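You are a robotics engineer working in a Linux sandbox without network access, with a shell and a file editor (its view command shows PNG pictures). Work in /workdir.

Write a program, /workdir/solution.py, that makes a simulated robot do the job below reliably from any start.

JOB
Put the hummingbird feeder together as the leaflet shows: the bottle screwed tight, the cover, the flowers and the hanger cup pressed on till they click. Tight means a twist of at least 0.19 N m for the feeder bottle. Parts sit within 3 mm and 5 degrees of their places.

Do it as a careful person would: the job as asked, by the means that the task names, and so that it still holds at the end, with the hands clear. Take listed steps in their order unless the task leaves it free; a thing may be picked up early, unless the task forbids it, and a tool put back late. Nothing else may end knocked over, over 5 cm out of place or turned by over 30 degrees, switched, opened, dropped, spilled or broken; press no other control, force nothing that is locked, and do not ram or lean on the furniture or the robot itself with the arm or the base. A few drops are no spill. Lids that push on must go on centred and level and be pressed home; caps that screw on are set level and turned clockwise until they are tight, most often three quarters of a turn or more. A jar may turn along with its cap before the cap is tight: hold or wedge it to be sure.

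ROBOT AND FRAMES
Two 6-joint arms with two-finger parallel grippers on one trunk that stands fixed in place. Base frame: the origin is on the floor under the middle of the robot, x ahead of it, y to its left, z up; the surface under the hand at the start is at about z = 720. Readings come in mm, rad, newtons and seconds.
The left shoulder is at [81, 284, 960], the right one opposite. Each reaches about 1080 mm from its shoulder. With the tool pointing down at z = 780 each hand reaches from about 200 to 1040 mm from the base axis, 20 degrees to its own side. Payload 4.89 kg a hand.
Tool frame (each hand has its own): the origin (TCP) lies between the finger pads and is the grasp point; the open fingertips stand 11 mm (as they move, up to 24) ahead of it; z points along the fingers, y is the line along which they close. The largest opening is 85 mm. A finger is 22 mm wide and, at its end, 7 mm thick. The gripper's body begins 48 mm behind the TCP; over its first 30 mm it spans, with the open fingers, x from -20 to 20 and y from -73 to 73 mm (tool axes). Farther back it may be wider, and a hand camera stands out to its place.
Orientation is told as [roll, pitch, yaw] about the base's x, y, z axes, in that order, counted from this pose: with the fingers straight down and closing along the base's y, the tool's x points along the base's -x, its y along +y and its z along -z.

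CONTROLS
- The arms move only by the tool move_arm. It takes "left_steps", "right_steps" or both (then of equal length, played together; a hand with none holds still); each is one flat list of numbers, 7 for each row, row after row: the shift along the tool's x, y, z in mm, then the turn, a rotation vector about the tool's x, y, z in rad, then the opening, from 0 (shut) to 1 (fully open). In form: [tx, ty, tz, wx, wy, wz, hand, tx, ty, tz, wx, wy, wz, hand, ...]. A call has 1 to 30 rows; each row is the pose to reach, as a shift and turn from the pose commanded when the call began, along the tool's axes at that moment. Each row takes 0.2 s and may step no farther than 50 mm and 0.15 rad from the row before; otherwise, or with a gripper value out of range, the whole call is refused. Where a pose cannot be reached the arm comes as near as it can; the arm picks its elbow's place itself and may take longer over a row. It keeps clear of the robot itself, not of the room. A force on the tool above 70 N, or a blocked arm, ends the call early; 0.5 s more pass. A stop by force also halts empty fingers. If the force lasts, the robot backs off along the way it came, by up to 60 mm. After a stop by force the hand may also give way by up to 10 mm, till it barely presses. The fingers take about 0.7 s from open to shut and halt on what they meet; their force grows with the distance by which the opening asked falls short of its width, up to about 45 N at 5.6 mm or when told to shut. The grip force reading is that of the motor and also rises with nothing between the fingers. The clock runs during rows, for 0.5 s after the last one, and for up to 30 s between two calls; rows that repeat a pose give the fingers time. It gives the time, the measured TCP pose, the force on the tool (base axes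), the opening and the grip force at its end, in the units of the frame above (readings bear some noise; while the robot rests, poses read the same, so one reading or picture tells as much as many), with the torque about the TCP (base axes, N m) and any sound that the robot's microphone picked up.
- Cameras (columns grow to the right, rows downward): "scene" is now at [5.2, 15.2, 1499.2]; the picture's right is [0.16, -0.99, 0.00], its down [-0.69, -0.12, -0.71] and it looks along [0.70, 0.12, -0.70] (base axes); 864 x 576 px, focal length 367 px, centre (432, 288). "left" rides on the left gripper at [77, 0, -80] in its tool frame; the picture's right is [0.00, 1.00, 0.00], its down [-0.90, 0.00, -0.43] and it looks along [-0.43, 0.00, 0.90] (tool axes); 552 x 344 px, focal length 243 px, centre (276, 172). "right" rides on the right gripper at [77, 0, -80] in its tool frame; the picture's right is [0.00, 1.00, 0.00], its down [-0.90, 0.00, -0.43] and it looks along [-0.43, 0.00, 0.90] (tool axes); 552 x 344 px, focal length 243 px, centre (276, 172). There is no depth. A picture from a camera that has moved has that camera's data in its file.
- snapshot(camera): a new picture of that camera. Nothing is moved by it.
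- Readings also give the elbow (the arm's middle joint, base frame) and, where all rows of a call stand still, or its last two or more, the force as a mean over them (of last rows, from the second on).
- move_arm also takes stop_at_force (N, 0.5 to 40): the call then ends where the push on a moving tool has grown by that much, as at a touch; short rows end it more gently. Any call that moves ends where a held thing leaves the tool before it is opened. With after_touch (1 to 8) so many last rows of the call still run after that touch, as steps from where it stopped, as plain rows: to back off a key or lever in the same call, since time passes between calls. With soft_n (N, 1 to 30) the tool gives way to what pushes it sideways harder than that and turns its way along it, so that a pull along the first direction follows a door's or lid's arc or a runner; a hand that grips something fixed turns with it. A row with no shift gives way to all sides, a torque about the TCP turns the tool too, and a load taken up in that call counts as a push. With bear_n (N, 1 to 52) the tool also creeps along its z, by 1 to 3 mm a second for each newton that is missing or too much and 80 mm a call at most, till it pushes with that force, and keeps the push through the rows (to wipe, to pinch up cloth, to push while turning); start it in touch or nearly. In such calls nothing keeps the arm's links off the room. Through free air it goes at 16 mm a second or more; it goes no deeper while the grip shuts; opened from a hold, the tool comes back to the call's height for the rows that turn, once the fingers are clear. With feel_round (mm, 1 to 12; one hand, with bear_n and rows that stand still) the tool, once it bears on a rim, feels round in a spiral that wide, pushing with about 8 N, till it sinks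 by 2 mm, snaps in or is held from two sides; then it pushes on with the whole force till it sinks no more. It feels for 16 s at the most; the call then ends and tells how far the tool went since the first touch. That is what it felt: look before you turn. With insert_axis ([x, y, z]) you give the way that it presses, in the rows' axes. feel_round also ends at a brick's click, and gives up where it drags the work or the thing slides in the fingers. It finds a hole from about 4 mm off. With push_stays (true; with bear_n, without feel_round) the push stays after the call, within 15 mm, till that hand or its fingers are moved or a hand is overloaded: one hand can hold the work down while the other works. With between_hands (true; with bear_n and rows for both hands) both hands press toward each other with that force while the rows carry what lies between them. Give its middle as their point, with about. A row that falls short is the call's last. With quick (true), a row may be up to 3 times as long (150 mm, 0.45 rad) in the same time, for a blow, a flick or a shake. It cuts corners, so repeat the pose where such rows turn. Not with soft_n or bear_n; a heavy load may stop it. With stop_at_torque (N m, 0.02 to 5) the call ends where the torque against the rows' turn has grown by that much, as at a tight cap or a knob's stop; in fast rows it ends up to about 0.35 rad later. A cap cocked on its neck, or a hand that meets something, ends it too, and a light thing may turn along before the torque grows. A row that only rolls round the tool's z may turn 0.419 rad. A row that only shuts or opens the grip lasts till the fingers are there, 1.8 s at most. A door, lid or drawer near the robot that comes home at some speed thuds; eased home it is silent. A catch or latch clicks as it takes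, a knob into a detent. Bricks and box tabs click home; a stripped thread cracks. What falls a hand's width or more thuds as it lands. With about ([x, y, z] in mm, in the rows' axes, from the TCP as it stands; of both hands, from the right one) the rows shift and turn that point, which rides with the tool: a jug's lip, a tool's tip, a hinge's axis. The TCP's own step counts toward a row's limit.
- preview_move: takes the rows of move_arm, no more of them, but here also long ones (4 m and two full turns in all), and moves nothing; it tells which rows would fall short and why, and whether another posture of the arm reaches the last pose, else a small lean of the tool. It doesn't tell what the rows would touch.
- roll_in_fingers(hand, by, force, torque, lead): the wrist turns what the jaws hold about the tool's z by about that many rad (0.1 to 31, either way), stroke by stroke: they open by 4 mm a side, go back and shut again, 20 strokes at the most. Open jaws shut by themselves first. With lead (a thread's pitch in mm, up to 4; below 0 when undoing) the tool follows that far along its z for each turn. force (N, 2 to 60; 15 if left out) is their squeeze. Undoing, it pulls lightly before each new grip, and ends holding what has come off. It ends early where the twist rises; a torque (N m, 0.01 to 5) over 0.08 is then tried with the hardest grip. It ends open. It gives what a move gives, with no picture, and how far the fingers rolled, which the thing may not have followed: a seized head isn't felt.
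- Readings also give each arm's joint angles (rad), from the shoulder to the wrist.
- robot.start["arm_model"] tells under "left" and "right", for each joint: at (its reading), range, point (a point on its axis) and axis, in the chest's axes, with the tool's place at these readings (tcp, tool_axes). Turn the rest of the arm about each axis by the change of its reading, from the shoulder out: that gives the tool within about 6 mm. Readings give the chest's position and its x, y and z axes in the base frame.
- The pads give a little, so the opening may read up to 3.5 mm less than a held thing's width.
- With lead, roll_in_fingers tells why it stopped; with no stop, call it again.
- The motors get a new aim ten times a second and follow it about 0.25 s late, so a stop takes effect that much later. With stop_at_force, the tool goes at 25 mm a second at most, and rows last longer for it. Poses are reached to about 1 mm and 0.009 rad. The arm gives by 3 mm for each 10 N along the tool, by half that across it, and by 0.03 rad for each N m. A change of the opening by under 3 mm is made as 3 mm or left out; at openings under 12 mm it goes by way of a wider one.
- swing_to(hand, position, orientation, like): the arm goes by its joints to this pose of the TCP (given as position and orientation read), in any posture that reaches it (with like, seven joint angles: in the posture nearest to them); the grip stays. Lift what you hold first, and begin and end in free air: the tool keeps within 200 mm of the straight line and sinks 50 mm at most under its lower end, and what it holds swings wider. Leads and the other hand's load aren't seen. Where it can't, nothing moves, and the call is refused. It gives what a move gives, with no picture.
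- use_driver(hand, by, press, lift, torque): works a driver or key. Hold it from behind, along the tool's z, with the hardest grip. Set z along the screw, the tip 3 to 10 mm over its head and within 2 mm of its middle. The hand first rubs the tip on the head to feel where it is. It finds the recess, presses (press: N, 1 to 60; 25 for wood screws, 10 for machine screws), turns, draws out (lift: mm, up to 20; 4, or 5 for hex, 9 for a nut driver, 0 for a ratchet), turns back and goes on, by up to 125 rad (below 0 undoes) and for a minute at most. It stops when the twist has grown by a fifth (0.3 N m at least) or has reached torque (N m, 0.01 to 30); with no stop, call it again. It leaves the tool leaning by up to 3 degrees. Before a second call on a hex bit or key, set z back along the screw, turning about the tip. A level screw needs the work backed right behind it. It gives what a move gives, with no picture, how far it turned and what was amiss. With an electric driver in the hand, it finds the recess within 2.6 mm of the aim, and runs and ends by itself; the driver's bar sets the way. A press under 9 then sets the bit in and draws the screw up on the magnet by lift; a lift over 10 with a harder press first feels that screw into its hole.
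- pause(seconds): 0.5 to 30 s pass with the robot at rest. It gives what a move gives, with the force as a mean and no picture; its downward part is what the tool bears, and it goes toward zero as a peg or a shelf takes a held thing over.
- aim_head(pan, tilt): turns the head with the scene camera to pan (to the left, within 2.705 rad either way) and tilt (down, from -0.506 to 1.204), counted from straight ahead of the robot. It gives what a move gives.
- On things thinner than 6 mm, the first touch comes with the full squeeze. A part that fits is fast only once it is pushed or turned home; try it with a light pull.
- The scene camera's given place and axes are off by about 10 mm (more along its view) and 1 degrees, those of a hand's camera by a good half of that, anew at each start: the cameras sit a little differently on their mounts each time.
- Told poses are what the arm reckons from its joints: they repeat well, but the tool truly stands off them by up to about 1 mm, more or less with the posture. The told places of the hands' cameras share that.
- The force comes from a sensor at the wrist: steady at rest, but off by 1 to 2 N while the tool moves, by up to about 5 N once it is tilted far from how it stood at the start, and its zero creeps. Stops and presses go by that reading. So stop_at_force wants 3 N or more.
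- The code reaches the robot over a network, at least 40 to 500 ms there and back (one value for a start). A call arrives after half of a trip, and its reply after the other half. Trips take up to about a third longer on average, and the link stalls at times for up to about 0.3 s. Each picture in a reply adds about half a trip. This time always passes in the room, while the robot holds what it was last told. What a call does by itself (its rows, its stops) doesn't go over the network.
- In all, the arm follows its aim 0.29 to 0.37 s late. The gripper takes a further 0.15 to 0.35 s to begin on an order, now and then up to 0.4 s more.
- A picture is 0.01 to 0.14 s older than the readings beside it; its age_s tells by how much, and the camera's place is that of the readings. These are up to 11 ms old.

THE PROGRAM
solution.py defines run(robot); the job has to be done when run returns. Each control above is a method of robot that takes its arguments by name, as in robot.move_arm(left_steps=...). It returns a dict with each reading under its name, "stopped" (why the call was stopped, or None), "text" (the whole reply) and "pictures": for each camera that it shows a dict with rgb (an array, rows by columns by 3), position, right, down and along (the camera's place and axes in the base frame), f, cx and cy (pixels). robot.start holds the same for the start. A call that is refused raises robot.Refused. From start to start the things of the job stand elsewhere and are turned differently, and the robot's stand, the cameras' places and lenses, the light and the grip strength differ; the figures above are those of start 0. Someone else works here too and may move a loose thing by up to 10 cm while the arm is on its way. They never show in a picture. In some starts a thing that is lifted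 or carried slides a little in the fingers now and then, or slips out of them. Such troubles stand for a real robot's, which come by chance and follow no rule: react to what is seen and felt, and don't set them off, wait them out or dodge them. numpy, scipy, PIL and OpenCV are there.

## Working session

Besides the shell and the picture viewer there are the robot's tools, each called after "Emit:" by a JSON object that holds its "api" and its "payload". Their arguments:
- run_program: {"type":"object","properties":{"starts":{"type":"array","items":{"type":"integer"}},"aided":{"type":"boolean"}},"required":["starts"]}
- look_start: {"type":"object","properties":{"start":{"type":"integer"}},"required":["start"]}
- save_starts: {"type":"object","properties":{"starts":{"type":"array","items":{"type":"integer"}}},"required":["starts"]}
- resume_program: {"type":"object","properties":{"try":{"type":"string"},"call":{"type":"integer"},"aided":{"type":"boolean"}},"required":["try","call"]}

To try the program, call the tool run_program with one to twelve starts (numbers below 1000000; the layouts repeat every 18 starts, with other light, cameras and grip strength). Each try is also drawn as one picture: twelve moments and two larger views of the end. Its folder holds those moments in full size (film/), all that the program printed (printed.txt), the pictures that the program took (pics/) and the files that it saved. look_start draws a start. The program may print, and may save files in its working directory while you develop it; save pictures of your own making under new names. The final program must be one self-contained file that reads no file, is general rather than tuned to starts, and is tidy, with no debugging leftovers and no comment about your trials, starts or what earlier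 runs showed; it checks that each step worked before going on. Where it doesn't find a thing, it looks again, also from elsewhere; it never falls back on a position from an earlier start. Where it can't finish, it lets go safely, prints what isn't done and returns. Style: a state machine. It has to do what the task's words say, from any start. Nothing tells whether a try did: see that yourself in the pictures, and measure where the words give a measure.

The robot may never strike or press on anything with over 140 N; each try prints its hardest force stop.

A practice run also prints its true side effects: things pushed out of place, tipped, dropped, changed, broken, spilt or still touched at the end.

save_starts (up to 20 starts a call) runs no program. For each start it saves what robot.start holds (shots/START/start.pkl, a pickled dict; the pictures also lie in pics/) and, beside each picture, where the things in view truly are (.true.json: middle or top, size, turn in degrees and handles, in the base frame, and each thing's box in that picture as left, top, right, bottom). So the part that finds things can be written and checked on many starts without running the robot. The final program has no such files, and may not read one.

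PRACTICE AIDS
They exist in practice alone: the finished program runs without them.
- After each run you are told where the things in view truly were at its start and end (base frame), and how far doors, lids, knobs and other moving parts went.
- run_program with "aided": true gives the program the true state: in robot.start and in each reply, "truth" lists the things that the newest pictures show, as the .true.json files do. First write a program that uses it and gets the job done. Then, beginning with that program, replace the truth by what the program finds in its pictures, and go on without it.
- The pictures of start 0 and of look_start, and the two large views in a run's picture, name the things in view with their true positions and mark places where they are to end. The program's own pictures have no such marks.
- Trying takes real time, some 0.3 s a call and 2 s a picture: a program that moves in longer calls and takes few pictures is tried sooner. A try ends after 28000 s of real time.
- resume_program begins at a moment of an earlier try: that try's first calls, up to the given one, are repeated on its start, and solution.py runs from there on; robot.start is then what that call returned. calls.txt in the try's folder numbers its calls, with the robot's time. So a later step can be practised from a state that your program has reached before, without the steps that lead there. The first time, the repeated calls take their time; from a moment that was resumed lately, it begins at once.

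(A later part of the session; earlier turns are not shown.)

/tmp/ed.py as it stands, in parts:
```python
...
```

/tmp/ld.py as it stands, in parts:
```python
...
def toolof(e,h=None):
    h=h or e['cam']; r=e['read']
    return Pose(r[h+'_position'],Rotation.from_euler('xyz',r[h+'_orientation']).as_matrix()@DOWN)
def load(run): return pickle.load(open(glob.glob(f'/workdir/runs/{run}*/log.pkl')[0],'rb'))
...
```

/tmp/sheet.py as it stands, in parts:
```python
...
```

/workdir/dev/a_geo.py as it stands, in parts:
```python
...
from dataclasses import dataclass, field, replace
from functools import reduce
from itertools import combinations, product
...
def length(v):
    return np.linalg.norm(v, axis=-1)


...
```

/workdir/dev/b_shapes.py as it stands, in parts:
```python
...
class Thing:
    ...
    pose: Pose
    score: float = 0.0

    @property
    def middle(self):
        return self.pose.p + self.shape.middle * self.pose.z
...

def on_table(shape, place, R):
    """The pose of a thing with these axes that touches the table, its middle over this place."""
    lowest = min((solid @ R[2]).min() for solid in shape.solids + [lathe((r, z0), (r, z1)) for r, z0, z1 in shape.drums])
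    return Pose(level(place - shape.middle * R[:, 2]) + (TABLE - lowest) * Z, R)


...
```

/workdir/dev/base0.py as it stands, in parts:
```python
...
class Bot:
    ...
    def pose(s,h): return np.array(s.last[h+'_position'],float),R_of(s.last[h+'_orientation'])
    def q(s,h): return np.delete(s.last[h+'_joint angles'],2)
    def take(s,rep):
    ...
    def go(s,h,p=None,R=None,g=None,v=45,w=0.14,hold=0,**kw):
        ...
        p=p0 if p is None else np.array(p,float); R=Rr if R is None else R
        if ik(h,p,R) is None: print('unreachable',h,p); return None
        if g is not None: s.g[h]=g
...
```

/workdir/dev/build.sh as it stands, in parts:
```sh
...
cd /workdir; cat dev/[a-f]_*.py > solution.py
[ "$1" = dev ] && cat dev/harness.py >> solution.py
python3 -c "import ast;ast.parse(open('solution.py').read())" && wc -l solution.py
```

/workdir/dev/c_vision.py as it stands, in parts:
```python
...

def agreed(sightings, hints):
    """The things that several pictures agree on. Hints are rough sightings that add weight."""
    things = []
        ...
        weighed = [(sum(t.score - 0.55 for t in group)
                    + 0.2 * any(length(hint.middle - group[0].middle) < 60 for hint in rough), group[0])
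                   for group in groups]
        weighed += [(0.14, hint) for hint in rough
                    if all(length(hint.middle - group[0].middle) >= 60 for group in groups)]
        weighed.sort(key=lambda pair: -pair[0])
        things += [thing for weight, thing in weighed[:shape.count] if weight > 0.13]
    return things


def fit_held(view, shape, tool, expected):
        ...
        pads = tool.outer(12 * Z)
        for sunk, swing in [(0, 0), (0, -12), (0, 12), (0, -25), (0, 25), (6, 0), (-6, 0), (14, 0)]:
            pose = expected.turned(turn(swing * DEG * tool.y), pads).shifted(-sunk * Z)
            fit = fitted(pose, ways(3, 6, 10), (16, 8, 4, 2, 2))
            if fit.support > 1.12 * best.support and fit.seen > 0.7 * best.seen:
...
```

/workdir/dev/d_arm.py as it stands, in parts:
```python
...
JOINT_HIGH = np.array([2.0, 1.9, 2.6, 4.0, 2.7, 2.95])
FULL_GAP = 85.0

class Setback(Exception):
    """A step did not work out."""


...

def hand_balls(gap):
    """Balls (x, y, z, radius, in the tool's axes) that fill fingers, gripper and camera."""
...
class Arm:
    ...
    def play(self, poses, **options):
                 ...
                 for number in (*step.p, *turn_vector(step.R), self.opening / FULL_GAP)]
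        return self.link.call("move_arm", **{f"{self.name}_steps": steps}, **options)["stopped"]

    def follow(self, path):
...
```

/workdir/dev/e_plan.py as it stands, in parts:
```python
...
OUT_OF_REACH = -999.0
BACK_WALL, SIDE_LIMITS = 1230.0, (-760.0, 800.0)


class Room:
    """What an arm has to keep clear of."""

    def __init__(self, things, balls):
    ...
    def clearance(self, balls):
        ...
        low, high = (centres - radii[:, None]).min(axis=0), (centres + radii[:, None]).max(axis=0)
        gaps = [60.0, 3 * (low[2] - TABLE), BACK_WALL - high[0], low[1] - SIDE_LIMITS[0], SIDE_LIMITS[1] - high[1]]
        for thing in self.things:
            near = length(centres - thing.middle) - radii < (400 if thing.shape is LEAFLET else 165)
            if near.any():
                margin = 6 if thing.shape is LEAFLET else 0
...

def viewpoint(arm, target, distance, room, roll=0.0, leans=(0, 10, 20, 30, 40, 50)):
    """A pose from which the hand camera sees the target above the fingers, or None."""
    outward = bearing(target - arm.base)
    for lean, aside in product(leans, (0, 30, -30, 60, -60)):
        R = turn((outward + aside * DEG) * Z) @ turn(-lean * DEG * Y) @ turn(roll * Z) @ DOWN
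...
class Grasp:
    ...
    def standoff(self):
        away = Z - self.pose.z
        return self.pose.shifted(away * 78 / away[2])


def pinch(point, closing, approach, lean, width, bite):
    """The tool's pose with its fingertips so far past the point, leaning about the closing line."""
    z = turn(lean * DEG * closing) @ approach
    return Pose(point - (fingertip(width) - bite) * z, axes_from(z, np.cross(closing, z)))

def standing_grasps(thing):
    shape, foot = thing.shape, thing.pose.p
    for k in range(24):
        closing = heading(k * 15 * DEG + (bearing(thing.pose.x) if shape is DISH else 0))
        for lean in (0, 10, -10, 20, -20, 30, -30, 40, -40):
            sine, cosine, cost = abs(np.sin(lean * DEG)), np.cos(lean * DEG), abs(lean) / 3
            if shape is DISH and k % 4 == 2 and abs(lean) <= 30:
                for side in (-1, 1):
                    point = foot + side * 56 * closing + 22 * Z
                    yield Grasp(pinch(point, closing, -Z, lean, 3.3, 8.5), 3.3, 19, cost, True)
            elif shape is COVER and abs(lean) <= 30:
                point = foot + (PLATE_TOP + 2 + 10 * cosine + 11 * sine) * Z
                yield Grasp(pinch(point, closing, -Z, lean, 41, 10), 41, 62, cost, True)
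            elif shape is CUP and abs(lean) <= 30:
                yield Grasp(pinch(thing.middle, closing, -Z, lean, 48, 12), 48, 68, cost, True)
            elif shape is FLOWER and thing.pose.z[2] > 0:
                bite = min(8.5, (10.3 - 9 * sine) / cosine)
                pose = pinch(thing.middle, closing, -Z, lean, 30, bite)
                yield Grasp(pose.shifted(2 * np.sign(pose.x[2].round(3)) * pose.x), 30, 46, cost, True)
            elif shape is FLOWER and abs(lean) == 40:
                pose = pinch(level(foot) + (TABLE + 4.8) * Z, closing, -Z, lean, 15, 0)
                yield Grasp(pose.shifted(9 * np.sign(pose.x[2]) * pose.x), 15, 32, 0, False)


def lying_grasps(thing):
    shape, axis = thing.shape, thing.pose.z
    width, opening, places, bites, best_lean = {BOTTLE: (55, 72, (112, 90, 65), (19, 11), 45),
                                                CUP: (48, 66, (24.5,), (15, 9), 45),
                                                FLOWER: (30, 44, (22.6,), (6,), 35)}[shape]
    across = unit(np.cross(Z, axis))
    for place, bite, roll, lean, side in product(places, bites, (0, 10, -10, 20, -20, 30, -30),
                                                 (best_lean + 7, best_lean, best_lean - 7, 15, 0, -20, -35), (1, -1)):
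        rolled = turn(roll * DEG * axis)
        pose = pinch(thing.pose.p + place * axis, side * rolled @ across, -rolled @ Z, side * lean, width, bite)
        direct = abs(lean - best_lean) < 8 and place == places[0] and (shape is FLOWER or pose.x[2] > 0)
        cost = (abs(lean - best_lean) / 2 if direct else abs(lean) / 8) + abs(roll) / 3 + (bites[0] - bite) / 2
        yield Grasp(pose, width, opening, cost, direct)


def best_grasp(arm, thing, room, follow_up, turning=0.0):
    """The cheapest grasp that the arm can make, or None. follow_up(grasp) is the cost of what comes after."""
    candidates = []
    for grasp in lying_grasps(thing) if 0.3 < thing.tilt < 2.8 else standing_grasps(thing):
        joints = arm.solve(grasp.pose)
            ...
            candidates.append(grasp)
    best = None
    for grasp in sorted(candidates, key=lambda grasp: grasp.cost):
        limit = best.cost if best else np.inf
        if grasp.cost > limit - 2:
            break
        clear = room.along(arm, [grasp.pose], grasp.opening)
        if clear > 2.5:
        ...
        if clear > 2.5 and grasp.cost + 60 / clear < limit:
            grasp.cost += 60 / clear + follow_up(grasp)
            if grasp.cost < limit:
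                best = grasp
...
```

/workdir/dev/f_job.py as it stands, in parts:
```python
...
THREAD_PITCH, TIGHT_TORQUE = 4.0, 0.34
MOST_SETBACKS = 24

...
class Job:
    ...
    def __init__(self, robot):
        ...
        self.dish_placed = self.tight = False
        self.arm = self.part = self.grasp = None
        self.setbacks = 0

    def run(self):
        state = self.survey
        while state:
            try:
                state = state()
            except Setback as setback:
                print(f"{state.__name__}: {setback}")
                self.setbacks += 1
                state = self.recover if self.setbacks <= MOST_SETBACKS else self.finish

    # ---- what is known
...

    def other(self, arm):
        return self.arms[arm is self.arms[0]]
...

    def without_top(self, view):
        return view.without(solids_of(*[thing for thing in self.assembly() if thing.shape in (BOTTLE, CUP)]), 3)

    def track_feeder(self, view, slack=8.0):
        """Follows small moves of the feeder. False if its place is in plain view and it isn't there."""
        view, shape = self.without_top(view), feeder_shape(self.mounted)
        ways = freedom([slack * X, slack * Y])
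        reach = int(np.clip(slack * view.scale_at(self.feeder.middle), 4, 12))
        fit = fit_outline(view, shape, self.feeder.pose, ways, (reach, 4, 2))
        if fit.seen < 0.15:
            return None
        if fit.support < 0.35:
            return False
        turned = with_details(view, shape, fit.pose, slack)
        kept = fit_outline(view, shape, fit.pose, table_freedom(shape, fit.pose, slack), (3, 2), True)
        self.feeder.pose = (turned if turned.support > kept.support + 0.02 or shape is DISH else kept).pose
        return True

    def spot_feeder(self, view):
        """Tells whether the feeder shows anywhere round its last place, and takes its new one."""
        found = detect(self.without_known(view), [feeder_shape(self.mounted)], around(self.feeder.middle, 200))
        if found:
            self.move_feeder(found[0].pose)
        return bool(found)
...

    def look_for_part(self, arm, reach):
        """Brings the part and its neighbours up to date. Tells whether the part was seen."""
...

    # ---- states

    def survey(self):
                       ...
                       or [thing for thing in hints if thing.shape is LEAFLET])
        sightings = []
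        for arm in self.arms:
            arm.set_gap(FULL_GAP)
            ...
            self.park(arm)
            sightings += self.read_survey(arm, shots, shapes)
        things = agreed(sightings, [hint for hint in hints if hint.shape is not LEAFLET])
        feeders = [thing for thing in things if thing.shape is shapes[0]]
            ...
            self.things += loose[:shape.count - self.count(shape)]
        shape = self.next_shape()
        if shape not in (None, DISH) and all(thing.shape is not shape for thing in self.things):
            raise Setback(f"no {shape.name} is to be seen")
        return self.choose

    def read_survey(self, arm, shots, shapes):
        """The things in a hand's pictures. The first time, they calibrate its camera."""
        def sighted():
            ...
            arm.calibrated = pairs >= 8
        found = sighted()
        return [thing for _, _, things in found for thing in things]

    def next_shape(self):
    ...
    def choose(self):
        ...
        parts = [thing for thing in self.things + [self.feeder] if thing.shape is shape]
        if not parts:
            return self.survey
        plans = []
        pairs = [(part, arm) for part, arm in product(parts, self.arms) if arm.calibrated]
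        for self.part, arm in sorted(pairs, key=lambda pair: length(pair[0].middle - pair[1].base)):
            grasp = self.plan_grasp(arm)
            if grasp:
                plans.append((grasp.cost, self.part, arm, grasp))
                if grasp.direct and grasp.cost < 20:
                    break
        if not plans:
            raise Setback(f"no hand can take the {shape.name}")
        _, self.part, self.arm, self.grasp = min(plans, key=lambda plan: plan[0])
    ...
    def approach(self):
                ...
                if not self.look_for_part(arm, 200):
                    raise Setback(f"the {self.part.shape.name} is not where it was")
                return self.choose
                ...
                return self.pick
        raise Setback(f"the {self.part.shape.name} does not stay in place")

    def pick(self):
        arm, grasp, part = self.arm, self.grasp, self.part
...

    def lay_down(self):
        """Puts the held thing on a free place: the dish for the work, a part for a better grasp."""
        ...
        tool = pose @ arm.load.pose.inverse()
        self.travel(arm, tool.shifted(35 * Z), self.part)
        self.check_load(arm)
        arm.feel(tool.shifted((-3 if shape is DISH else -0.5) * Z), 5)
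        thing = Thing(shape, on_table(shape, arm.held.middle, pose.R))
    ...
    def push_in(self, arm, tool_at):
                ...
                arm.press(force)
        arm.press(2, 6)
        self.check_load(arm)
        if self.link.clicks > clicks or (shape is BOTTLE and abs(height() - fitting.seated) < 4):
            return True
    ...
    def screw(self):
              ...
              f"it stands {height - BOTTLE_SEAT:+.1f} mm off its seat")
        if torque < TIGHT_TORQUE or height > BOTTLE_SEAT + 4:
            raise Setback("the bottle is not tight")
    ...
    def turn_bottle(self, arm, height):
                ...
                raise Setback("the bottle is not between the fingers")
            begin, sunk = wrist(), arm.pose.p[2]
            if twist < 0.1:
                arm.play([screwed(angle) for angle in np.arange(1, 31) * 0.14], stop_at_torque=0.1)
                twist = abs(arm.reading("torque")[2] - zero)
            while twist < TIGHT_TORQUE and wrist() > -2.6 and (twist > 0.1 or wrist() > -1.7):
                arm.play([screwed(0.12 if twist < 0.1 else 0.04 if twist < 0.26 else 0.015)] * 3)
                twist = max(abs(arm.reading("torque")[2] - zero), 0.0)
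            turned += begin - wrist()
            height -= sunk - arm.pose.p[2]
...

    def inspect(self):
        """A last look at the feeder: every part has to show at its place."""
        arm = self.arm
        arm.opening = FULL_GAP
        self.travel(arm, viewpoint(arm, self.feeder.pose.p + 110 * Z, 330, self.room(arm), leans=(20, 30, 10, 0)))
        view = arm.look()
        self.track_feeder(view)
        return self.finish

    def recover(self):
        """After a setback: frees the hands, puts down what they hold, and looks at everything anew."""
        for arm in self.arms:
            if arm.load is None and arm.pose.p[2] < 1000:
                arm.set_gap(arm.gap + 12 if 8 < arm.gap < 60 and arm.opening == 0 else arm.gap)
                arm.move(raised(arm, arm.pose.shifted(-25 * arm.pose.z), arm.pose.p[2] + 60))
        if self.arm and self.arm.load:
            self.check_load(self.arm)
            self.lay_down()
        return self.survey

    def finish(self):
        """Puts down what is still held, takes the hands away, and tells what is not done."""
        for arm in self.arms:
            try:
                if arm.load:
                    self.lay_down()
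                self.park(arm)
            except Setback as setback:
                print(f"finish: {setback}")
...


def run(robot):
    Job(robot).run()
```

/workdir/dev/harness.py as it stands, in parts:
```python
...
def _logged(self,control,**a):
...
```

```bash
cd /workdir && cat > /tmp/e4.py <<'E'
exec(open('/tmp/ed.py').read())
# ---- arm
sub('d_arm.py',
'''    """A step did not work out."""
''','''    """A step did not work out. It may leave a stray part, which can have come to rest on anything."""

    def __init__(self, text, stray=None):
        super().__init__(text)
        self.stray = stray
''',
'''        return self.link.call("move_arm", **{f"{self.name}_steps": steps}, **options)["stopped"]
''','''        stopped = self.link.call("move_arm", **{f"{self.name}_steps": steps}, **options)["stopped"]
        slipped = "left the tool" in (stopped or "")
        if slipped:
            self.link.call("pause", seconds=0.8)
        if self.load and self.gap < SHUT_GAP:
            thing, self.load = self.held, None
            raise Setback(f"the {thing.shape.name} has slipped out of the fingers", thing)
        if slipped:
            reached = np.argmin([length(pose.p - self.pose.p) + 300 * pose.angle_to(self.pose) for pose in poses])
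            return self.play(poses[reached:], **options)
        return stopped
''',
'FULL_GAP = 85.0','FULL_GAP, SHUT_GAP = 85.0, 0.8')
# ---- grasps
between('e_plan.py','def standing_grasps(','def best_grasp(','''def standing_grasps(thing):
    shape, foot = thing.shape, thing.pose.p
    for k in range(24):
        closing = heading(k * 15 * DEG + (bearing(thing.pose.x) if shape is DISH else 0))
        for lean in (0, 10, -10, 20, -20, 30, -30, 40, -40, 50, -50):
            sine, cosine, cost = abs(np.sin(lean * DEG)), np.cos(lean * DEG), abs(lean) / 3
            if shape is DISH and k % 4 == 2 and abs(lean) <= 40:
                for side in (-1, 1):
                    point = foot + side * 56 * closing + 22 * Z
                    yield Grasp(pinch(point, closing, -Z, lean, 3.6, 8.5), 3.6, 19, cost, True)
            elif shape is COVER and abs(lean) <= 40:
                point = foot + (PLATE_TOP + 2 + 10 * cosine + 11 * sine) * thing.pose.z
                yield Grasp(pinch(point, closing, -Z, lean, 41, 10), 41, 62, cost, True)
            elif shape is CUP:
                yield Grasp(pinch(thing.middle, closing, -Z, lean, 48, 12), 48, 68, cost, True)
            elif shape is BOTTLE and abs(lean) == 40:
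                pose = pinch(foot + 112 * thing.pose.z, closing, -Z, lean, 55, 19)
                yield Grasp(pose, 55, 72, 0, pose.x[2] < 0)
            elif shape is FLOWER and thing.pose.z[2] > 0:
                pose = pinch(thing.middle, closing, -Z, lean, 30, min(8.5, (10.3 - 9 * sine) / cosine))
                yield Grasp(pose.shifted(2 * np.sign(pose.x[2].round(3)) * pose.x), 30, 46, cost, abs(lean) < 50)
            elif shape is FLOWER and abs(lean) == 40:
                pose = pinch(foot + 19.2 * thing.pose.z, closing, -Z, lean, 16, 0)
                yield Grasp(pose.shifted(9 * np.sign(pose.x[2]) * pose.x), 16, 32, 0, False)


def lying_grasps(thing):
    """Grasps across the axis. The first grip is direct where the tool slants from the top, its camera below."""
    shape, axis = thing.shape, thing.pose.z
    slant, grips = LYING_GRIPS[shape]
    across, best_lean = unit(np.cross(Z, axis)), thing.tilt / DEG - slant
    leans = [lean for lean in (best_lean + 7, best_lean, best_lean - 7, 15, 0, -20, -35) if abs(lean) < 60]
    for (place, width, bites), roll, lean, side in product(grips, range(-50, 51, 10), leans, (1, -1)):
        rolled = turn(roll * DEG * axis)
        for bite in bites:
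            pose = pinch(thing.pose.p + place * axis, side * rolled @ across, -rolled @ Z, side * lean, width, bite)
            direct = abs(lean - best_lean) < 8 and place == grips[0][0] and pose.x @ axis < 0
            cost = abs(lean - best_lean) / 2 if direct else abs(lean) / 8 + abs(place - shape.middle) / 10
            yield Grasp(pose, width, width + 16, cost + abs(roll) / 3 + (bites[0] - bite) / 2, direct)
    if shape is FLOWER:
        for roll, side in product(range(-40, 41, 20), (1, -1)):
            outward = turn(roll * DEG * axis) @ np.cross(axis, across)
            pose = pinch(thing.middle + 9.5 * outward, side * axis, -outward, 0, 2.7, 0)
            yield Grasp(pose, 2.7, 14, 10 + abs(roll) / 5, False)


''')
sub('e_plan.py','''BACK_WALL, SIDE_LIMITS = 1230.0, (-760.0, 800.0)
''','''BACK_WALL, SIDE_LIMITS = 1230.0, (-760.0, 800.0)
# For lying parts: the slant between tool and axis in degrees, and grips as (z on the axis, width, bites).
LYING_GRIPS = {BOTTLE: (45, [(112, 55, (19, 11)), (90, 55, (19, 11)), (65, 55, (19, 11)), (13, 27, (9, 4))]),
               CUP: (46, [(24.5, 48, (15, 9))]),
               FLOWER: (27, [(22.6, 30, (6,))])}
''',
'''    for grasp in lying_grasps(thing) if 0.3 < thing.tilt < 2.8 else standing_grasps(thing):''',
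'''    lying = thing.shape in LYING_GRIPS and 0.3 < thing.tilt < 2.8
    for grasp in lying_grasps(thing) if lying else standing_grasps(thing):''')
E
python3 /tmp/e4.py; python3 - <<'E'
import numpy as np
Z=np.array([0,0,1.]); a=np.array([np.sin(1.1),0,np.cos(1.1)]); ac=np.cross(Z,a); ac/=np.linalg.norm(ac); print(np.cross(a,ac))
E
```

```text
[-0.45359612  0.          0.89120736]
```

```bash
cd /workdir && cat > /tmp/e5.py <<'E'
exec(open('/tmp/ed.py').read())
sub('b_shapes.py','''    score: float = 0.0

''','''    score: float = 0.0
    propped: bool = False       # it rests on something other than the bare table

''')
sub('c_vision.py',
'''def agreed(sightings, hints):
    """The things that several pictures agree on. Hints are rough sightings that add weight."""''',
'''def best_rival(views, rivals):
    """Of several sightings of a thing, the one whose way of lying all the views bear out best."""
    shape = rivals[0].shape
    views = [view for view in views if view.shows(view.project(rivals[0].middle[None]), 12)[0]]
    if shape not in (FLOWER, CUP, BOTTLE) or not views:
        return rivals[0]
    fits = [fit_jointly(views, shape, rival.pose, table_freedom(shape, rival.pose), (3, 2)) for rival in rivals[:6]]
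    return Thing(shape, max(fits, key=lambda fit: fit.support).pose, rivals[0].score)


def agreed(views, sightings, hints):
    """The things that several pictures agree on. Hints are rough sightings that add weight."""''',
'''for hint in rough), group[0])''','''for hint in rough), group)''',
'''[(0.14, hint) for hint in rough''','''[(0.14, [hint]) for hint in rough''',
'''[thing for weight, thing in weighed[:shape.count] if weight > 0.13]
    return things
''','''[best_rival(views, group) for weight, group in weighed[:shape.count] if weight > 0.13]
    return things


def spots_in_space(views, shape, near):
    """Places near by, on the table or a little above, at which all the views show the shape's tint."""
    step = shape.radius / 4
    places = corners(*(np.arange(c - 140, c + 140, step) for c in near[:2]), TABLE + np.arange(8, 70, step))
    votes, voters = np.ones(len(places)), np.zeros(len(places))
    for view in views:
        pixels = view.project(places)
        shown = view.shows(pixels)
        blurred = cv2.GaussianBlur(view.mask(shape.tint), (0, 0), 0.6 * shape.radius * view.scale_at(near))
        votes, voters = np.where(shown, np.minimum(votes, sample(blurred, pixels)), votes), voters + shown
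    votes[voters < 2] = 0
    spots = []
    while votes.max() > 0.25 and len(spots) < shape.count + 2:
        spots.append(places[np.argmax(votes)])
        votes[length(places - spots[-1]) < 1.6 * shape.radius] = 0
    return spots


def rough_poses(views, shape, spot):
    """The poses at a spot, in any attitude, whose silhouettes suit the views best."""
    turns = [turn(yaw * Z) @ turn(tilt * Y) for tilt in np.arange(0, 181, 20) * DEG
             for yaw in np.linspace(0, 2 * np.pi, 1 + int(17 * abs(np.sin(tilt))), endpoint=False)]
    poses = [Pose(spot - shape.middle * R[:, 2], R) for R in turns]
    views = [view for view in views if view.shows(view.project(spot[None]))[0]]
    matches = zip(*(overlaps(view, shape, poses, 0.5 * shape.middle) for view in views))
    best = sorted(matches, key=lambda match: -sum(share for share, _ in match))[:6]
    return [Pose(np.mean([pose.p for _, pose in match], axis=0), match[0][1].R) for match in best]


def settle_freely(views, shape, pose):
    """A thing that may rest on anything, fitted from a rough pose, and scored."""
    ways = freedom(8 * np.eye(3), [0.3 * pose.x, 0.3 * pose.y] + [0.4 * pose.z] * (shape in (FLOWER, COVER)))
    pose = fit_jointly(views, shape, pose, ways, (10, 5, 3)).pose
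    fits = [fit_jointly(views, shape, Pose(pose.p, pose.R @ turn(spin * DEG * Z)), ways, (3, 2, 2))
            for spin in shape.spins]
    fit = max(fits, key=lambda fit: fit.support)
    shares = [overlaps(view, shape, [fit.pose], 0)[0][0] for view in views
              if view.shows(view.project(fit.pose.outer(shape.middle * Z)[None]))[0]]
    ground = on_table(shape, fit.pose.outer(shape.middle * Z), fit.pose.R)
    off_rest = min(abs(angle_between(fit.pose.z, Z) / DEG - tilt) for tilt in shape.tilts)
    if len(shares) < 2 or fit.pose.p[2] < ground.p[2] - 5:
        return Thing(shape, fit.pose)
    return Thing(shape, fit.pose, (np.mean(shares) + fit.support) / 2, fit.pose.p[2] > ground.p[2] + 4 or off_rest > 10)


def detect_strays(views, shape, near, guesses):
    """The things of this shape that several views show near a place, however and wherever they rest."""
    poses = guesses + [pose for spot in spots_in_space(views, shape, near) for pose in rough_poses(views, shape, spot)]
    return distinct([thing for thing in (settle_freely(views, shape, pose) for pose in poses) if thing.score > 0.55])
''',
'''        for sunk, swing in [(0, 0), (0, -12), (0, 12), (0, -25), (0, 25), (6, 0), (-6, 0), (14, 0)]:
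            pose = expected.turned(turn(swing * DEG * tool.y), pads).shifted(-sunk * Z)
''','''        poses = [expected.turned(turn(swing * DEG * tool.y), pads) for swing in (0, -12, 12, -25, 25)]
        poses += [expected.shifted(-sunk * Z) for sunk in (6, -6, 14)]
        poses += [expected.shifted(slid * expected.z) for slid in (-40, -20, 20, 40) if shape is BOTTLE]
        for pose in poses:
''')
sub('e_plan.py',
'''def viewpoint(arm, target, distance, room, roll=0.0, leans=(0, 10, 20, 30, 40, 50)):
    """A pose from which the hand camera sees the target above the fingers, or None."""
    outward = bearing(target - arm.base)
''','''def viewpoint(arm, target, distance, room, roll=0.0, side=0.0, leans=(0, 10, 20, 30, 40, 50)):
    """A pose from which the hand camera sees the target above the fingers, or None."""
    outward = bearing(target - arm.base) + side
''')
# ---- job
sub('f_job.py',
'MOST_SETBACKS = 24','MOST_SETBACKS, MOST_STEPS = 24, 300',
'''        self.arm = self.part = self.grasp = None
''','''        self.arm = self.part = self.grasp = None
        self.stray = None       # a part that has to be searched for, where it was last
''',
'''        state = self.survey
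        while state:
            try:
                state = state()
            except Setback as setback:
                print(f"{state.__name__}: {setback}")
                self.setbacks += 1
                state = self.recover if self.setbacks <= MOST_SETBACKS else self.finish
''','''        state, steps = self.survey, 0
        while state != self.finish and self.setbacks <= MOST_SETBACKS and steps < MOST_STEPS:
            steps += 1
            try:
                state = state()
            except Setback as setback:
                print(f"{state.__name__}: {setback}")
                self.setbacks += 1
                self.stray = setback.stray or self.stray
                state = self.recover
        self.finish()
''',
'''    def without_top(self, view):
        return view.without(solids_of(*[thing for thing in self.assembly() if thing.shape in (BOTTLE, CUP)]), 3)
''','''    def without_mounted(self, view, *shapes):
        return view.without(solids_of(*[thing for thing in self.assembly()[1:] if thing.shape in shapes]), 3)
''')
between('f_job.py','    def track_feeder(','    def spot_feeder(','''    def track_feeder(self, view, slack=8.0):
        """Follows small moves of the feeder. False if its place is in plain view and it isn't there."""
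        below, shape = self.without_mounted(view, BOTTLE, CUP), feeder_shape(self.mounted)
        ways = freedom([slack * X, slack * Y])
        reaches = (int(np.clip(slack * view.scale_at(self.feeder.middle), 4, 12)), 4, 2)
        fit = fit_outline(below, shape, self.feeder.pose, ways, reaches)
        if fit.seen < 0.15 and self.tight:
            fit = fit_outline(view, BOTTLE, self.feeder.pose.shifted(BOTTLE_SEAT * Z), ways, reaches)
            fit.pose = fit.pose.shifted(-BOTTLE_SEAT * Z)
        elif fit.seen >= 0.15 and fit.support >= 0.35:
            turned = with_details(below, shape, fit.pose, slack)
            kept = fit_outline(below, shape, fit.pose, table_freedom(shape, fit.pose, slack), (3, 2), True)
            fit.pose = (turned if turned.support > kept.support + 0.02 or shape is DISH else kept).pose
        if fit.seen < 0.15:
            return None
        if fit.support >= 0.35:
            self.feeder.pose = fit.pose
        return bool(fit.support >= 0.35)

''')
between('f_job.py','    def look_for_part(','    # ---- states','''    def refit(self, view, pose):
        """The part fitted closely from a pose that it is thought to have."""
        shape = self.part.shape
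        twins = [thing for thing in self.things + self.assembly()[1:] if thing.shape is shape and thing is not self.part]
        ways = freedom(1.5 * np.eye(3), 0.05 * np.eye(3)) if self.part.propped else table_freedom(shape, pose, 5)
        return fit_outline(view.without(solids_of(*twins)), shape, pose, ways, (8, 3, 2))

    def look_for_part(self, arm, reach):
        """Brings the part and its neighbours up to date. Tells whether the part was seen."""
        view, part = self.without_known(arm.look()), self.part
        shapes = [DISH] * (part is self.feeder) + self.loose_shapes()
        table = view if part is self.feeder else view.without(solids_of(*self.assembly()), 3)
        found = [thing for thing in detect(table, shapes, around(part.middle, reach))
                 if thing.score > 0.66 or length(thing.middle - part.middle) < 15]
        for known in self.things:
            same = [thing for thing in found if thing.shape is known.shape and known is not part and not known.propped
                    and length(level(thing.middle - known.middle)) < (20 if known.shape is FLOWER else 140)]
            if same:
                found.remove(same[0])
                known.pose = same[0].pose
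        fresh = min((thing for thing in found if thing.shape is part.shape and not part.propped),
                    key=lambda thing: length(thing.middle - part.middle), default=None)
        kept = self.refit(view, part.pose)
        if fresh and (len(part.shape.tilts) == 1 or self.refit(view, fresh.pose).support > kept.support + 0.04):
            part.pose = fresh.pose
        elif kept.support > (0.25 if part.propped else 0.5):
            part.pose = kept.pose
        else:
            return part.propped and kept.seen < 0.3
        return True

    def look_at_load(self, arm):
        """Measures how the part sits between the fingers. Gives the view without it."""
        view = arm.look()
        if not self.grasp.spans(arm.gap):
            raise Setback(f"the {arm.load.shape.name} has twisted between the fingers")
        fit = fit_held(view, arm.load.shape, arm.pose, arm.held.pose)
        if fit.support > 0.5:
            arm.load = Thing(arm.load.shape, arm.pose.inverse() @ fit.pose)
        return view.without(solids_of(arm.held), 3)

''')
sub('e_plan.py','''        return self.pose.shifted(away * 78 / away[2])
''','''        return self.pose.shifted(away * 78 / away[2])

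    def spans(self, gap):
        """Whether fingers that have shut to this gap hold what they were meant to."""
        return gap > SHUT_GAP and abs(gap - self.width) < min(8, 0.6 * self.width + 1)
''')
sub('f_job.py',
'''        sightings = []
        for arm in self.arms:''','''        seen = []
        for arm in self.arms:''',
'''            sightings += self.read_survey(arm, shots, shapes)
        things = agreed(sightings, [hint for hint in hints if hint.shape is not LEAFLET])''',
'''            seen += self.read_survey(arm, shots, shapes)
        things = agreed([view for _, view, _ in seen], [thing for _, _, things in seen for thing in things],
                        [hint for hint in hints if hint.shape is not LEAFLET])''',
'''        shape = self.next_shape()
        if shape not in (None, DISH) and all(thing.shape is not shape for thing in self.things):
            raise Setback(f"no {shape.name} is to be seen")
        return self.choose
''','''        return self.search if self.stray else self.choose
''',
'''        """The things in a hand's pictures. The first time, they calibrate its camera."""''',
'''        """A hand's pictures as (tool pose, view, things). The first time, they calibrate its camera."""''',
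'''        found = sighted()
        return [thing for _, _, things in found for thing in things]
''','''        return sighted()

    def search(self):
        """Looks from several sides for a stray part."""
        stray, self.stray = self.stray, None
        shape, near = stray.shape, level(stray.middle) + (TABLE + 25) * Z
        arm = min(self.arms, key=lambda arm: (not arm.calibrated, length(near - arm.base)))
        views = []
        for side in (0, 90, 175, -90):
            pose = viewpoint(arm, near, 330, self.room(arm), side=side * DEG, leans=(15, 5, 25, -5, 35, -15, 45))
            if pose is not None:
                self.travel(arm, pose)
                view = self.without_known(arm.look())
                self.track_feeder(view)
                views.append(self.without_mounted(view, shape))
        seats = [self.feeder.pose @ Pose(place + 2 * Z) for place in self.openings(shape)]
        for thing in detect_strays(views, shape, near, seats)[:shape.count - self.count(shape)]:
            others = sorted((other for other in self.things if other.shape is shape),
                            key=lambda other: length(other.middle - thing.middle))
            if others and (len(others) + self.count(shape) == shape.count or length(others[0].middle - thing.middle) < 30):
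                self.things.remove(others[0])
            self.things.append(thing)
        return self.choose
''',
'''        if not parts:
            return self.survey
''','''        if not parts:
            raise Setback(f"no {shape.name} is to be seen", Thing(shape, self.feeder.pose))
''',
'''        for self.part, arm in sorted(pairs, key=lambda pair: length(pair[0].middle - pair[1].base)):
            grasp = self.plan_grasp(arm)
            if grasp:
                plans.append((grasp.cost, self.part, arm, grasp))
                if grasp.direct and grasp.cost < 20:
                    break
        if not plans:
            raise Setback(f"no hand can take the {shape.name}")''',
'''        for self.part, arm in sorted(pairs, key=lambda pair: (not pair[0].propped, length(pair[0].middle - pair[1].base))):
            grasp = self.plan_grasp(arm)
            if grasp:
                plans.append((grasp.cost - 100 * self.part.propped, self.part, arm, grasp))
                if grasp.direct and plans[-1][0] < 20:
                    break
        if not plans:
            raise Setback(f"no hand can take the {shape.name}", self.loose(self.part))''',
'''    def other(self, arm):''','''    def loose(self, thing):
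        return None if thing is self.feeder else thing

    def other(self, arm):''',
'''                    raise Setback(f"the {self.part.shape.name} is not where it was")''',
'''                    raise Setback(f"the {self.part.shape.name} is not where it was", self.loose(self.part))''',
'''        raise Setback(f"the {self.part.shape.name} does not stay in place")''',
'''        raise Setback(f"the {self.part.shape.name} does not stay in place", self.loose(self.part))''')
between('f_job.py','    def pick(','    def lay_down(','''    def reach_down(self, arm):
        """Takes the open fingers from the standoff round the part. Tells whether it shows there."""
        grasp, part = self.grasp, self.part
        arm.move(grasp.standoff.toward(grasp.pose, 0.3))
        for _ in range(2):
            if not arm.feel(grasp.pose, 7) or length(arm.pose.p - grasp.pose.p) < 1.5:
                fit = self.refit(arm.look(), part.pose)
                return fit.seen < 0.15 or (fit.support > 0.3 and length(fit.pose.p - part.pose.p) < 6)
        raise Setback(f"the fingers met something on the way to the {part.shape.name}", self.loose(part))

    def pick(self):
        """Grips the part, lifts it, and measures how it is held."""
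        arm, grasp, part = self.arm, self.grasp, self.part
        arm.opening = grasp.opening
        arm.move(grasp.standoff)
        if not self.reach_down(arm):
            before = part.middle
            arm.move(grasp.standoff)
            if not self.look_for_part(arm, 130) or length(part.middle - before) > 3:
                return self.approach
            self.reach_down(arm)
        arm.set_gap(0)
        if not grasp.spans(arm.gap):
            arm.set_gap(grasp.opening)
            raise Setback(f"the {part.shape.name} is not between the fingers", self.loose(part))
        pose = arm.pose.inverse() @ part.pose
        off_centre = (grasp.pose.inverse() @ part.pose).p[1] - pose.p[1]
        arm.load = Thing(part.shape, pose.shifted(off_centre * Y))
        self.things = [thing for thing in self.things if thing is not part]
        arm.move(raised(arm, arm.pose, arm.pose.p[2] + 12))
        arm.move(grasp.standoff)
        if part is self.feeder:
            return self.lay_down
        self.look_at_load(arm)
        return self.mount if grasp.direct else self.lay_down

''')
sub('f_job.py',
'''        self.travel(arm, tool.shifted(35 * Z), self.part)
        self.check_load(arm)
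''','''        self.travel(arm, tool.shifted(35 * Z), self.part)
''',
'''        arm.press(2, 6)
        self.check_load(arm)
''','''        arm.press(2, 6)
''',
'''                self.stray = setback.stray or self.stray
''','''                if setback.stray and setback.stray.shape is not DISH:
                    self.stray = setback.stray
''',
'''    def loose(self, thing):
        return None if thing is self.feeder else thing

''','',
'''            begin, sunk = wrist(), arm.pose.p[2]
            if twist < 0.1:
                arm.play([screwed(angle) for angle in np.arange(1, 31) * 0.14], stop_at_torque=0.1)
                twist = abs(arm.reading("torque")[2] - zero)
            while twist < TIGHT_TORQUE and wrist() > -2.6 and (twist > 0.1 or wrist() > -1.7):
                arm.play([screwed(0.12 if twist < 0.1 else 0.04 if twist < 0.26 else 0.015)] * 3)
                twist = max(abs(arm.reading("torque")[2] - zero), 0.0)
''','''            begin, sunk = wrist(), arm.pose.p[2]
            stiff = twist > 0.1 or arm.play([screwed(angle) for angle in np.arange(1, 31) * 0.14], stop_at_torque=0.1)
            twist = 0.0
            while stiff and twist < TIGHT_TORQUE and wrist() > -2.6:
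                arm.play([screwed(0.1 if twist < 0.1 else 0.04 if twist < 0.26 else 0.015)] * 3)
                twist = arm.reading("torque")[2] - zero
''',
'height > BOTTLE_SEAT + 4:','height > BOTTLE_SEAT + 3:')
s=open('/workdir/dev/f_job.py').read().replace('self.loose(self.part)','self.part').replace('self.loose(part)','part'); open('/workdir/dev/f_job.py','w').write(s)
between('f_job.py','    def inspect(','def run(robot)','''    def inspect(self):
        """A last look at the feeder from two sides: the flowers and the cup have to show at their places."""
        arm, views = self.arm, []
        arm.opening = FULL_GAP
        for side in (-50, 50):
            self.travel(arm, viewpoint(arm, self.feeder.pose.p + 110 * Z, 330, self.room(arm), side=side * DEG,
                                       leans=(20, 10, 30, 0, -10)))
            views.append(arm.look())
            if self.track_feeder(views[-1]) is False:
                self.spot_feeder(views[-1])
        for part, thing in list(zip(self.mounted, self.assembly()[1:])):
            if part.shape in (FLOWER, CUP) and max(overlaps(view, part.shape, [thing.pose], 3)[0][0] for view in views) < 0.4:
                self.mounted.remove(part)
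                raise Setback(f"the {part.shape.name} is not at its place", thing)
        return self.finish

    def recover(self):
        """After a setback: frees the hands, puts down what they hold, and looks at everything anew."""
        for arm in self.arms:
            if arm.load:
                self.lay_down()
            elif arm.pose.p[2] < 1000:
                arm.set_gap(arm.gap + 12 if arm.gap > 8 and arm.opening == 0 else arm.gap)
                arm.move(raised(arm, arm.pose.shifted(-25 * arm.pose.z), arm.pose.p[2] + 60))
        return self.survey

    def put_away(self, arm):
        """Leaves what the hand holds on a free place, or else on what is under it."""
        try:
            self.lay_down()
        except Setback:
            arm.feel(arm.pose.shifted((TABLE + 20 - arm.pose.p[2]) * Z), 5)
            self.let_go(arm, arm.gap + 15)

    def finish(self):
        """Puts down what is still held, takes the hands away, and tells what is not done."""
        for arm in self.arms:
            try:
                if arm.load:
                    self.put_away(arm)
                self.park(arm)
            except Setback as setback:
                print(f"finish: {setback}")
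        print("not done: " + "; ".join(self.unfinished()) if self.unfinished() else "the feeder is put together")


''')
sub('harness.py',"('survey','choose',","('survey','search','choose',")
E
python3 /tmp/e5.py && dev/build.sh && python3 -c "import solution" && grep -n "check_load\|without_top" dev/*.py
```

```text
1907 solution.py
```

```bash
cd /workdir && cat > dev/sim.py <<'E'
"""Offline planning test: kinematics only, vision replaced by the known layout."""
import os; os.environ['OMP_NUM_THREADS']='1'; os.environ['OPENBLAS_NUM_THREADS']='1'
exec(open('/tmp/ld.py').read())
import json, io, contextlib, copy
cv2.setNumThreads(1)
START=pickle.load(open('/workdir/shots/0/start.pkl','rb'))
class Refused(Exception): pass
class Fake:
    Refused=Refused
    def __init__(s): s.start=copy.copy(START); s.rows=0
    def rep(s,**k): return dict(text='',stopped=None,**k)
    def pause(s,**k): return s.rep()
    def aim_head(s,**k): return s.rep()
    def move_arm(s,**a):
        arm=s.job.arms['right_steps' in a]; rows=np.reshape(a[arm.name+'_steps'],(-1,7)); assert len(rows)<=30
        prev=Pose(); p0=arm.pose
        for r in rows:
            q=Pose(r[:3],turn(r[3:6])); roll=abs((prev.inverse()@q).z[2])>0.99999
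            if length(q.p-prev.p)>50 or q.angle_to(prev)>(0.419 if roll else 0.15): raise Refused('step too long')
            prev=q
        s.rows+=len(rows); p=p0@prev
        global JOINT_LOW,JOINT_HIGH
        lo,hi=JOINT_LOW,JOINT_HIGH; JOINT_LOW,JOINT_HIGH=lo-.25,hi+.3
        j=arm.solve(p); JOINT_LOW,JOINT_HIGH=lo,hi
        if j is None: return dict(s.rep(),stopped='unreachable')
        gap=rows[-1,6]*85
        if gap==0 and s.job.grasp and s.job.state=='pick' or arm.load and gap==0: gap=s.job.grasp.width
        n=arm.name
        return s.rep(**{n+'_position':p.p,n+'_orientation':Rotation.from_matrix(p.R@DOWN).as_euler('xyz'),n+'_finger_gap':gap,n+'_joint angles':np.insert(j,2,0)})
BLANK=dict(START['pictures']['left']); _V=View(BLANK,told(BLANK))
def look(arm):
    v=object.__new__(View); v.__dict__=dict(_V.__dict__,camera=arm.pose@arm.mount)
    return v.without([arm.pose.outer(s) for s in finger_solids(arm.gap)],3)
Arm.look=look
def feel(arm,goal,force,step=5):
    arm.move(goal.shifted(6*Z) if force==5 and step==2 else goal); return False
Arm.feel=feel
class SimJob(Job):
    def survey(s):
        for arm in s.arms: s.park(arm); arm.calibrated=True; arm.set_gap(85)
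        if s.feeder is None:
            s.feeder=s.layout[0]; s.things=s.layout[1:]; s.dish_placed=is_good_place(s.feeder.pose.p,s.things)
        else: s.setbacks=99
        return s.choose
    def look_for_part(s,arm,reach): return True
    def refit(s,view,pose): return Fit(pose,1,1,0)
    def look_at_load(s,arm): return arm.look().without(solids_of(arm.held),3)
    def track_feeder(s,view,slack=8):
        v=s.without_mounted(view,BOTTLE,CUP); seen=v.shows(v.project(s.feeder.pose.outer(np.vstack([circle(RING_RADIUS,RING_Z),circle(58,26)])))).mean()
        if slack==8 and s.state=='mount': s.seen.append((s.arm.load.shape.name[0:2],round(seen,2)))
        return True if seen>.17 or s.tight else None
    def spot_feeder(s,view): return True
    def push_in(s,arm,tool_at): arm.move(tool_at(FITTINGS[arm.load.shape].seated)); return True
    def measure_bottle(s,arm):
        arm.opening=85; s.travel(arm,s.over_bottle(arm,BOTTLE_START+BOTTLE_TOP+60,0)); return BOTTLE_SEAT
    def turn_bottle(s,arm,h):
        arm.opening=72; arm.move(s.over_bottle(arm,h+124,0)); return .35,18
    def inspect(s):
        s.done=True
        global overlaps
        o=overlaps; overlaps=lambda *a:[(1,None)]
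        try: return Job.inspect(s)
        finally: overlaps=o
    def lay_down(s):
        n=s.arm.load.shape; s.lays.append(n.name[:2]); r=Job.lay_down(s)
        if n is FLOWER:
            t=s.things[-1]; t.pose=resting(FLOWER,t.middle,62.5 if t.tilt>.3 else 0,bearing(t.pose.z)/DEG)
        return r
for _n in ('survey','choose','approach','pick','lay_down','mount','screw','inspect','recover','finish'):
    def _w(n,f):
        def g(s): s.state=n; s.log.append(n); return f(s)
        g.__name__=n; return g
    setattr(SimJob,_n,_w(_n,getattr(SimJob,_n)))
def layout(n):
    T=json.load(open(glob.glob(f'/workdir/shots/{n}/pics/*scene*.true.json')[0]))
    if isinstance(T,dict): T=T.get('things',T)
    out=[]
    for t in T:
        sh=NAMES.get(t['name'])
        if sh is None or sh is LEAFLET: continue
        tilt=t['tilt']; yaw=t['yaw']+({BOTTLE:-90,CUP:-90,FLOWER:90}.get(sh,0) if tilt%180 else 0)
        th=Thing(sh,resting(sh,np.array(t['centre']),tilt,yaw)); th.pose=th.pose.shifted(level(t['centre']-ctr(th))); out.append(th)
    if not any(t.shape is CUP for t in out): out.append(Thing(CUP,resting(CUP,np.array([640,600,0.]),92,30)))
    out.append(Thing(LEAFLET,resting(LEAFLET,np.array([1110,480,0.]),30,0)))
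    return sorted(out,key=lambda t:t.shape is not DISH)
def rand_layout(seed):
    g=np.random.default_rng(seed); U=g.uniform; out=[Thing(LEAFLET,resting(LEAFLET,np.array([U(1030,1190),U(330,600),0.]),30,U(-10,10)))]
    rx,ry=U(665,825),U(-215,-15)
    out.append(Thing(RACK,resting(RACK,np.array([rx,ry,0]),0,-90))); out.append(Thing(BLOCK,resting(BLOCK,np.array([rx+135,ry+45,0]),0,0)))
    for sh,xs,ys in [(DISH,(600,950),(0,330)),(COVER,(560,980),(230,600)),(BOTTLE,(680,1060),(-340,420)),(CUP,(540,920),(150,620))]+[(FLOWER,(520,1040),(-340,400))]*4:
        while True:
            tilt={BOTTLE:90,CUP:g.choice([92]*7+[0,56,128]),FLOWER:g.choice([0]*7+[62.5,62.5,180])}.get(sh,0)
            p=np.array([U(*xs),U(*ys),0])
            if g.random()<.15: p+=U(30,100)*heading(U(0,7))
            t=Thing(sh,resting(sh,p,tilt,U(0,360))); pts=load_balls(t)[:,:3]
            if all(o.distance(pts).min()>(20 if o.shape is LEAFLET else 4) and t.distance(o.middle[None])>0 for o in out) and p[0]>500: break
        out.append(t)
    return sorted(out,key=lambda t:t.shape is not DISH)
def sim(things):
    f=Fake(); j=SimJob(f); f.job=j; j.layout=things; j.log=[]; j.seen=[]; j.lays=[]; j.done=False
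    buf=io.StringIO(); t=time.process_time()
    with contextlib.redirect_stdout(buf): j.run()
    bad=[l for l in buf.getvalue().split('\n') if ':' in l and 'clicked' not in l and 'not done' not in l]
    j.text=f"{'ok ' if j.done and not bad else 'BAD'} cpu{time.process_time()-t:.0f} rows{f.rows} at{j.feeder.pose.p[:2].round().astype(int)} lays:{','.join(j.lays)} low:{[x for x in j.seen if x[1]<.3]} {bad[:1] or ''}"
    if bad and j.part: j.text+=f' part {j.part.shape.name} {j.part.middle.round()} tilt{j.part.tilt/DEG:.0f} dir{bearing(j.part.pose.z)/DEG:.0f}'
    j.text=j.text.replace('np.float64','')
    return j
def one(n): return f'{n} '+sim(layout(n) if n<18 else rand_layout(n)).text
if __name__=='__main__':
    if len(sys.argv)>2: exec(sys.argv[2])
    import multiprocessing as mp
    with mp.Pool(2) as P:
        for r in P.imap(one,eval(sys.argv[1])): print(r,flush=True)
E
time python3 dev/sim.py "range(18)"
```

```text
0 ok  cpu42 rows971 at[540  40] lays:di low:[('cu', (0.24))] 
1 ok  cpu34 rows942 at[540 100] lays:di,cu low:[('cu', (0.24))] 
2 ok  cpu29 rows989 at[740 100] lays:di,bo low:[] 
3 ok  cpu22 rows866 at[540  40] lays:di low:[('cu', (0.24))] 
4 ok  cpu17 rows954 at[560  60] lays:di,bo low:[] 
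5 ok  cpu18 rows862 at[540 -40] lays:di,cu low:[] 
6 ok  cpu34 rows991 at[560  60] lays:di,bo,cu low:[] 
7 ok  cpu39 rows1024 at[560  60] lays:di,fl,cu low:[] 
8 ok  cpu20 rows888 at[560  60] lays:di low:[('bo', (0.25))] 
9 ok  cpu29 rows927 at[540 180] lays:di,cu low:[('cu', (0.24))] 
10 ok  cpu31 rows921 at[540  80] lays:di low:[('cu', (0.25))] 
11 ok  cpu40 rows923 at[540 140] lays:di low:[('cu', (0.24))] 
12 ok  cpu28 rows1022 at[560  60] lays:di,bo,cu low:[] 
13 ok  cpu16 rows1041 at[560  60] lays:di,fl,cu low:[] 
14 ok  cpu23 rows1020 at[540  60] lays:di,bo,cu low:[('cu', (0.24))] 
15 ok  cpu26 rows901 at[540  60] lays:di,bo low:[('cu', (0.24))] 
16 ok  cpu36 rows1041 at[540  20] lays:di,bo,cu low:[('cu', (0.24))] 
17 ok  cpu16 rows883 at[560 200] lays:di,bo low:[('cu', (0.24))] 
real	4m40.006s
user	8m21.352s
sys	0m0.197s
```

```bash
cd /workdir && cat > /tmp/prof.py <<'E'
import sys; sys.argv=['x']; __name__='x'
exec(open('/workdir/dev/sim.py').read())
import cProfile,pstats
cProfile.run('one(11)','/tmp/p.out'); pstats.Stats('/tmp/p.out').sort_stats('cumtime').print_stats(32)
E
python3 /tmp/prof.py | cut -c1-130 | tail -36
```

```text
   ncalls  tottime  percall  cumtime  percall filename:lineno(function)
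        1    0.000    0.000   52.876   52.876 {built-in method builtins.exec}
        1    0.000    0.000   52.876   52.876 <string>:1(<module>)
        1    0.000    0.000   52.876   52.876 <string>:108(one)
        1    0.000    0.000   52.873   52.873 <string>:99(sim)
        1    0.000    0.000   52.871   52.871 /workdir/dev/f_job.py:41(run)
       38    0.000    0.000   52.871    1.391 <string>:71(g)
       20    0.004    0.000   50.402    2.520 /workdir/dev/f_job.py:115(plan_grasp)
       20    0.032    0.002   50.392    2.520 /workdir/dev/e_plan.py:169(best_grasp)
      699    0.044    0.000   45.107    0.065 /workdir/dev/f_job.py:116(follow_up)
       10    0.000    0.000   44.046    4.405 /workdir/dev/f_job.py:340(choose)
     1678    0.348    0.000   34.626    0.021 /workdir/dev/e_plan.py:215(best_placing)
      694    0.017    0.000   32.210    0.046 /workdir/dev/f_job.py:90(mounting)
    33976    5.832    0.000   25.157    0.001 /workdir/dev/e_plan.py:19(clearance)
      570    0.011    0.000   13.091    0.023 /workdir/dev/f_job.py:100(laying)
   754408    0.631    0.000   10.945    0.000 /workdir/dev/a_geo.py:25(length)
   124844    3.413    0.000   10.408    0.000 /workdir/dev/b_shapes.py:93(distance)
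  2156414    9.876    0.000    9.876    0.000 {method 'reduce' of 'numpy.ufunc' objects}
      947    0.370    0.000    7.975    0.008 /workdir/dev/e_plan.py:200(lying_poses)
    35755    0.290    0.000    6.999    0.000 /workdir/dev/d_arm.py:122(balls)
        8    0.000    0.000    6.711    0.839 /workdir/dev/f_job.py:366(approach)
63942/59200    0.087    0.000    5.511    0.000 {built-in method builtins.min}
   112517    2.916    0.000    5.450    0.000 /workdir/dev/d_arm.py:91(solve)
     2773    0.012    0.000    4.786    0.002 /workdir/dev/e_plan.py:31(along)
    36485    1.342    0.000    4.659    0.000 /workdir/dev/d_arm.py:110(chain)
     7402    0.013    0.000    4.468    0.001 /workdir/dev/e_plan.py:36(<genexpr>)
    22943    0.159    0.000    4.232    0.000 /workdir/dev/b_shapes.py:113(on_table)
   465994    0.295    0.000    3.374    0.000 /workdir/dev/a_geo.py:53(turn)
    66554    0.149    0.000    3.135    0.000 /workdir/dev/b_shapes.py:8(lathe)
    24600    0.086    0.000    3.065    0.000 /workdir/dev/a_geo.py:62(turn_onto)
   465994    2.985    0.000    2.985    0.000 {Rodrigues}
```

```bash
cd /workdir && cat > /tmp/e6.py <<'E'
exec(open('/tmp/ed.py').read())
sub('e_plan.py',
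'''            near = length(centres - thing.middle) - radii < (400 if thing.shape is LEAFLET else 165)
''','''            near = length(centres - thing.middle) - radii < 40 + 1.5 * max(thing.shape.radius, 1.6 * thing.shape.middle)
''',
'''gaps = [60.0, 3 *''','''gaps = [40.0, 3 *''',
'''    best = None
    for grasp in sorted(candidates, key=lambda grasp: grasp.cost):
        limit = best.cost if best else np.inf
        if grasp.cost > limit - 2:
            break
''','''    best, tries = None, 0
    for grasp in sorted(candidates, key=lambda grasp: grasp.cost):
        limit = best.cost if best else np.inf
        if grasp.cost > limit - 2 or (best and tries > (12 if best.direct else 30)):
            break
''',
'''            grasp.cost += 60 / clear + follow_up(grasp)
''','''            tries += 1
            grasp.cost += 60 / clear + follow_up(grasp)
''')
sub('d_arm.py','def hand_balls(gap):','@lru_cache\ndef hand_balls(gap):')
sub('a_geo.py','from functools import reduce','from functools import lru_cache, reduce',
'''    return np.linalg.norm(v, axis=-1)''','''    return np.sqrt(np.einsum("...i,...i", v, v))''')
sub('b_shapes.py','''def on_table(shape, place, R):
    """The pose of a thing with these axes that touches the table, its middle over this place."""
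    lowest = min((solid @ R[2]).min() for solid in shape.solids + [lathe((r, z0), (r, z1)) for r, z0, z1 in shape.drums])
''','''def on_table(shape, place, R):
    """The pose of a thing with these axes that touches the table, its middle over this place."""
    lowest = min([(solid @ R[2]).min() for solid in shape.solids]
                 + [z * R[2, 2] - r * np.hypot(*R[2, :2]) for r, *ends in shape.drums for z in ends])
''')
E
python3 /tmp/e6.py; time python3 dev/sim.py "range(18)" "WORK_PLACE[:]=(680,60,720)"
```

```text
0 ok  cpu12 rows881 at[580  20] lays:di low:[] 
1 ok  cpu12 rows917 at[740 140] lays:di,cu low:[] 
2 ok  cpu14 rows904 at[740 100] lays:di,bo low:[] 
3 ok  cpu9 rows878 at[800 120] lays:di low:[] 
4 ok  cpu12 rows939 at[680  60] lays:di,bo low:[] 
5 ok  cpu6 rows764 at[803 206] lays:cu low:[] 
6 ok  cpu11 rows944 at[680  80] lays:di,bo,cu low:[] 
7 ok  cpu9 rows874 at[715 197] lays:fl,cu low:[] 
8 ok  cpu9 rows861 at[580  40] lays:di low:[] 
9 ok  cpu10 rows875 at[845 159] lays:cu low:[] 
10 ok  cpu12 rows793 at[680 120] lays:di low:[] 
11 ok  cpu11 rows819 at[580 180] lays:di low:[('cu', (0.25))] 
12 ok  cpu15 rows996 at[640 100] lays:di,bo,cu low:[] 
13 ok  cpu10 rows1024 at[600 120] lays:di,fl,cu low:[] 
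14 ok  cpu8 rows939 at[640 160] lays:di,bo,cu low:[] 
15 ok  cpu13 rows894 at[680 140] lays:di,bo low:[] 
16 ok  cpu8 rows909 at[704 251] lays:bo,cu low:[] 
17 ok  cpu7 rows891 at[ 620 -100] lays:di,bo low:[] 
real	1m50.642s
user	3m11.186s
sys	0m0.145s
```

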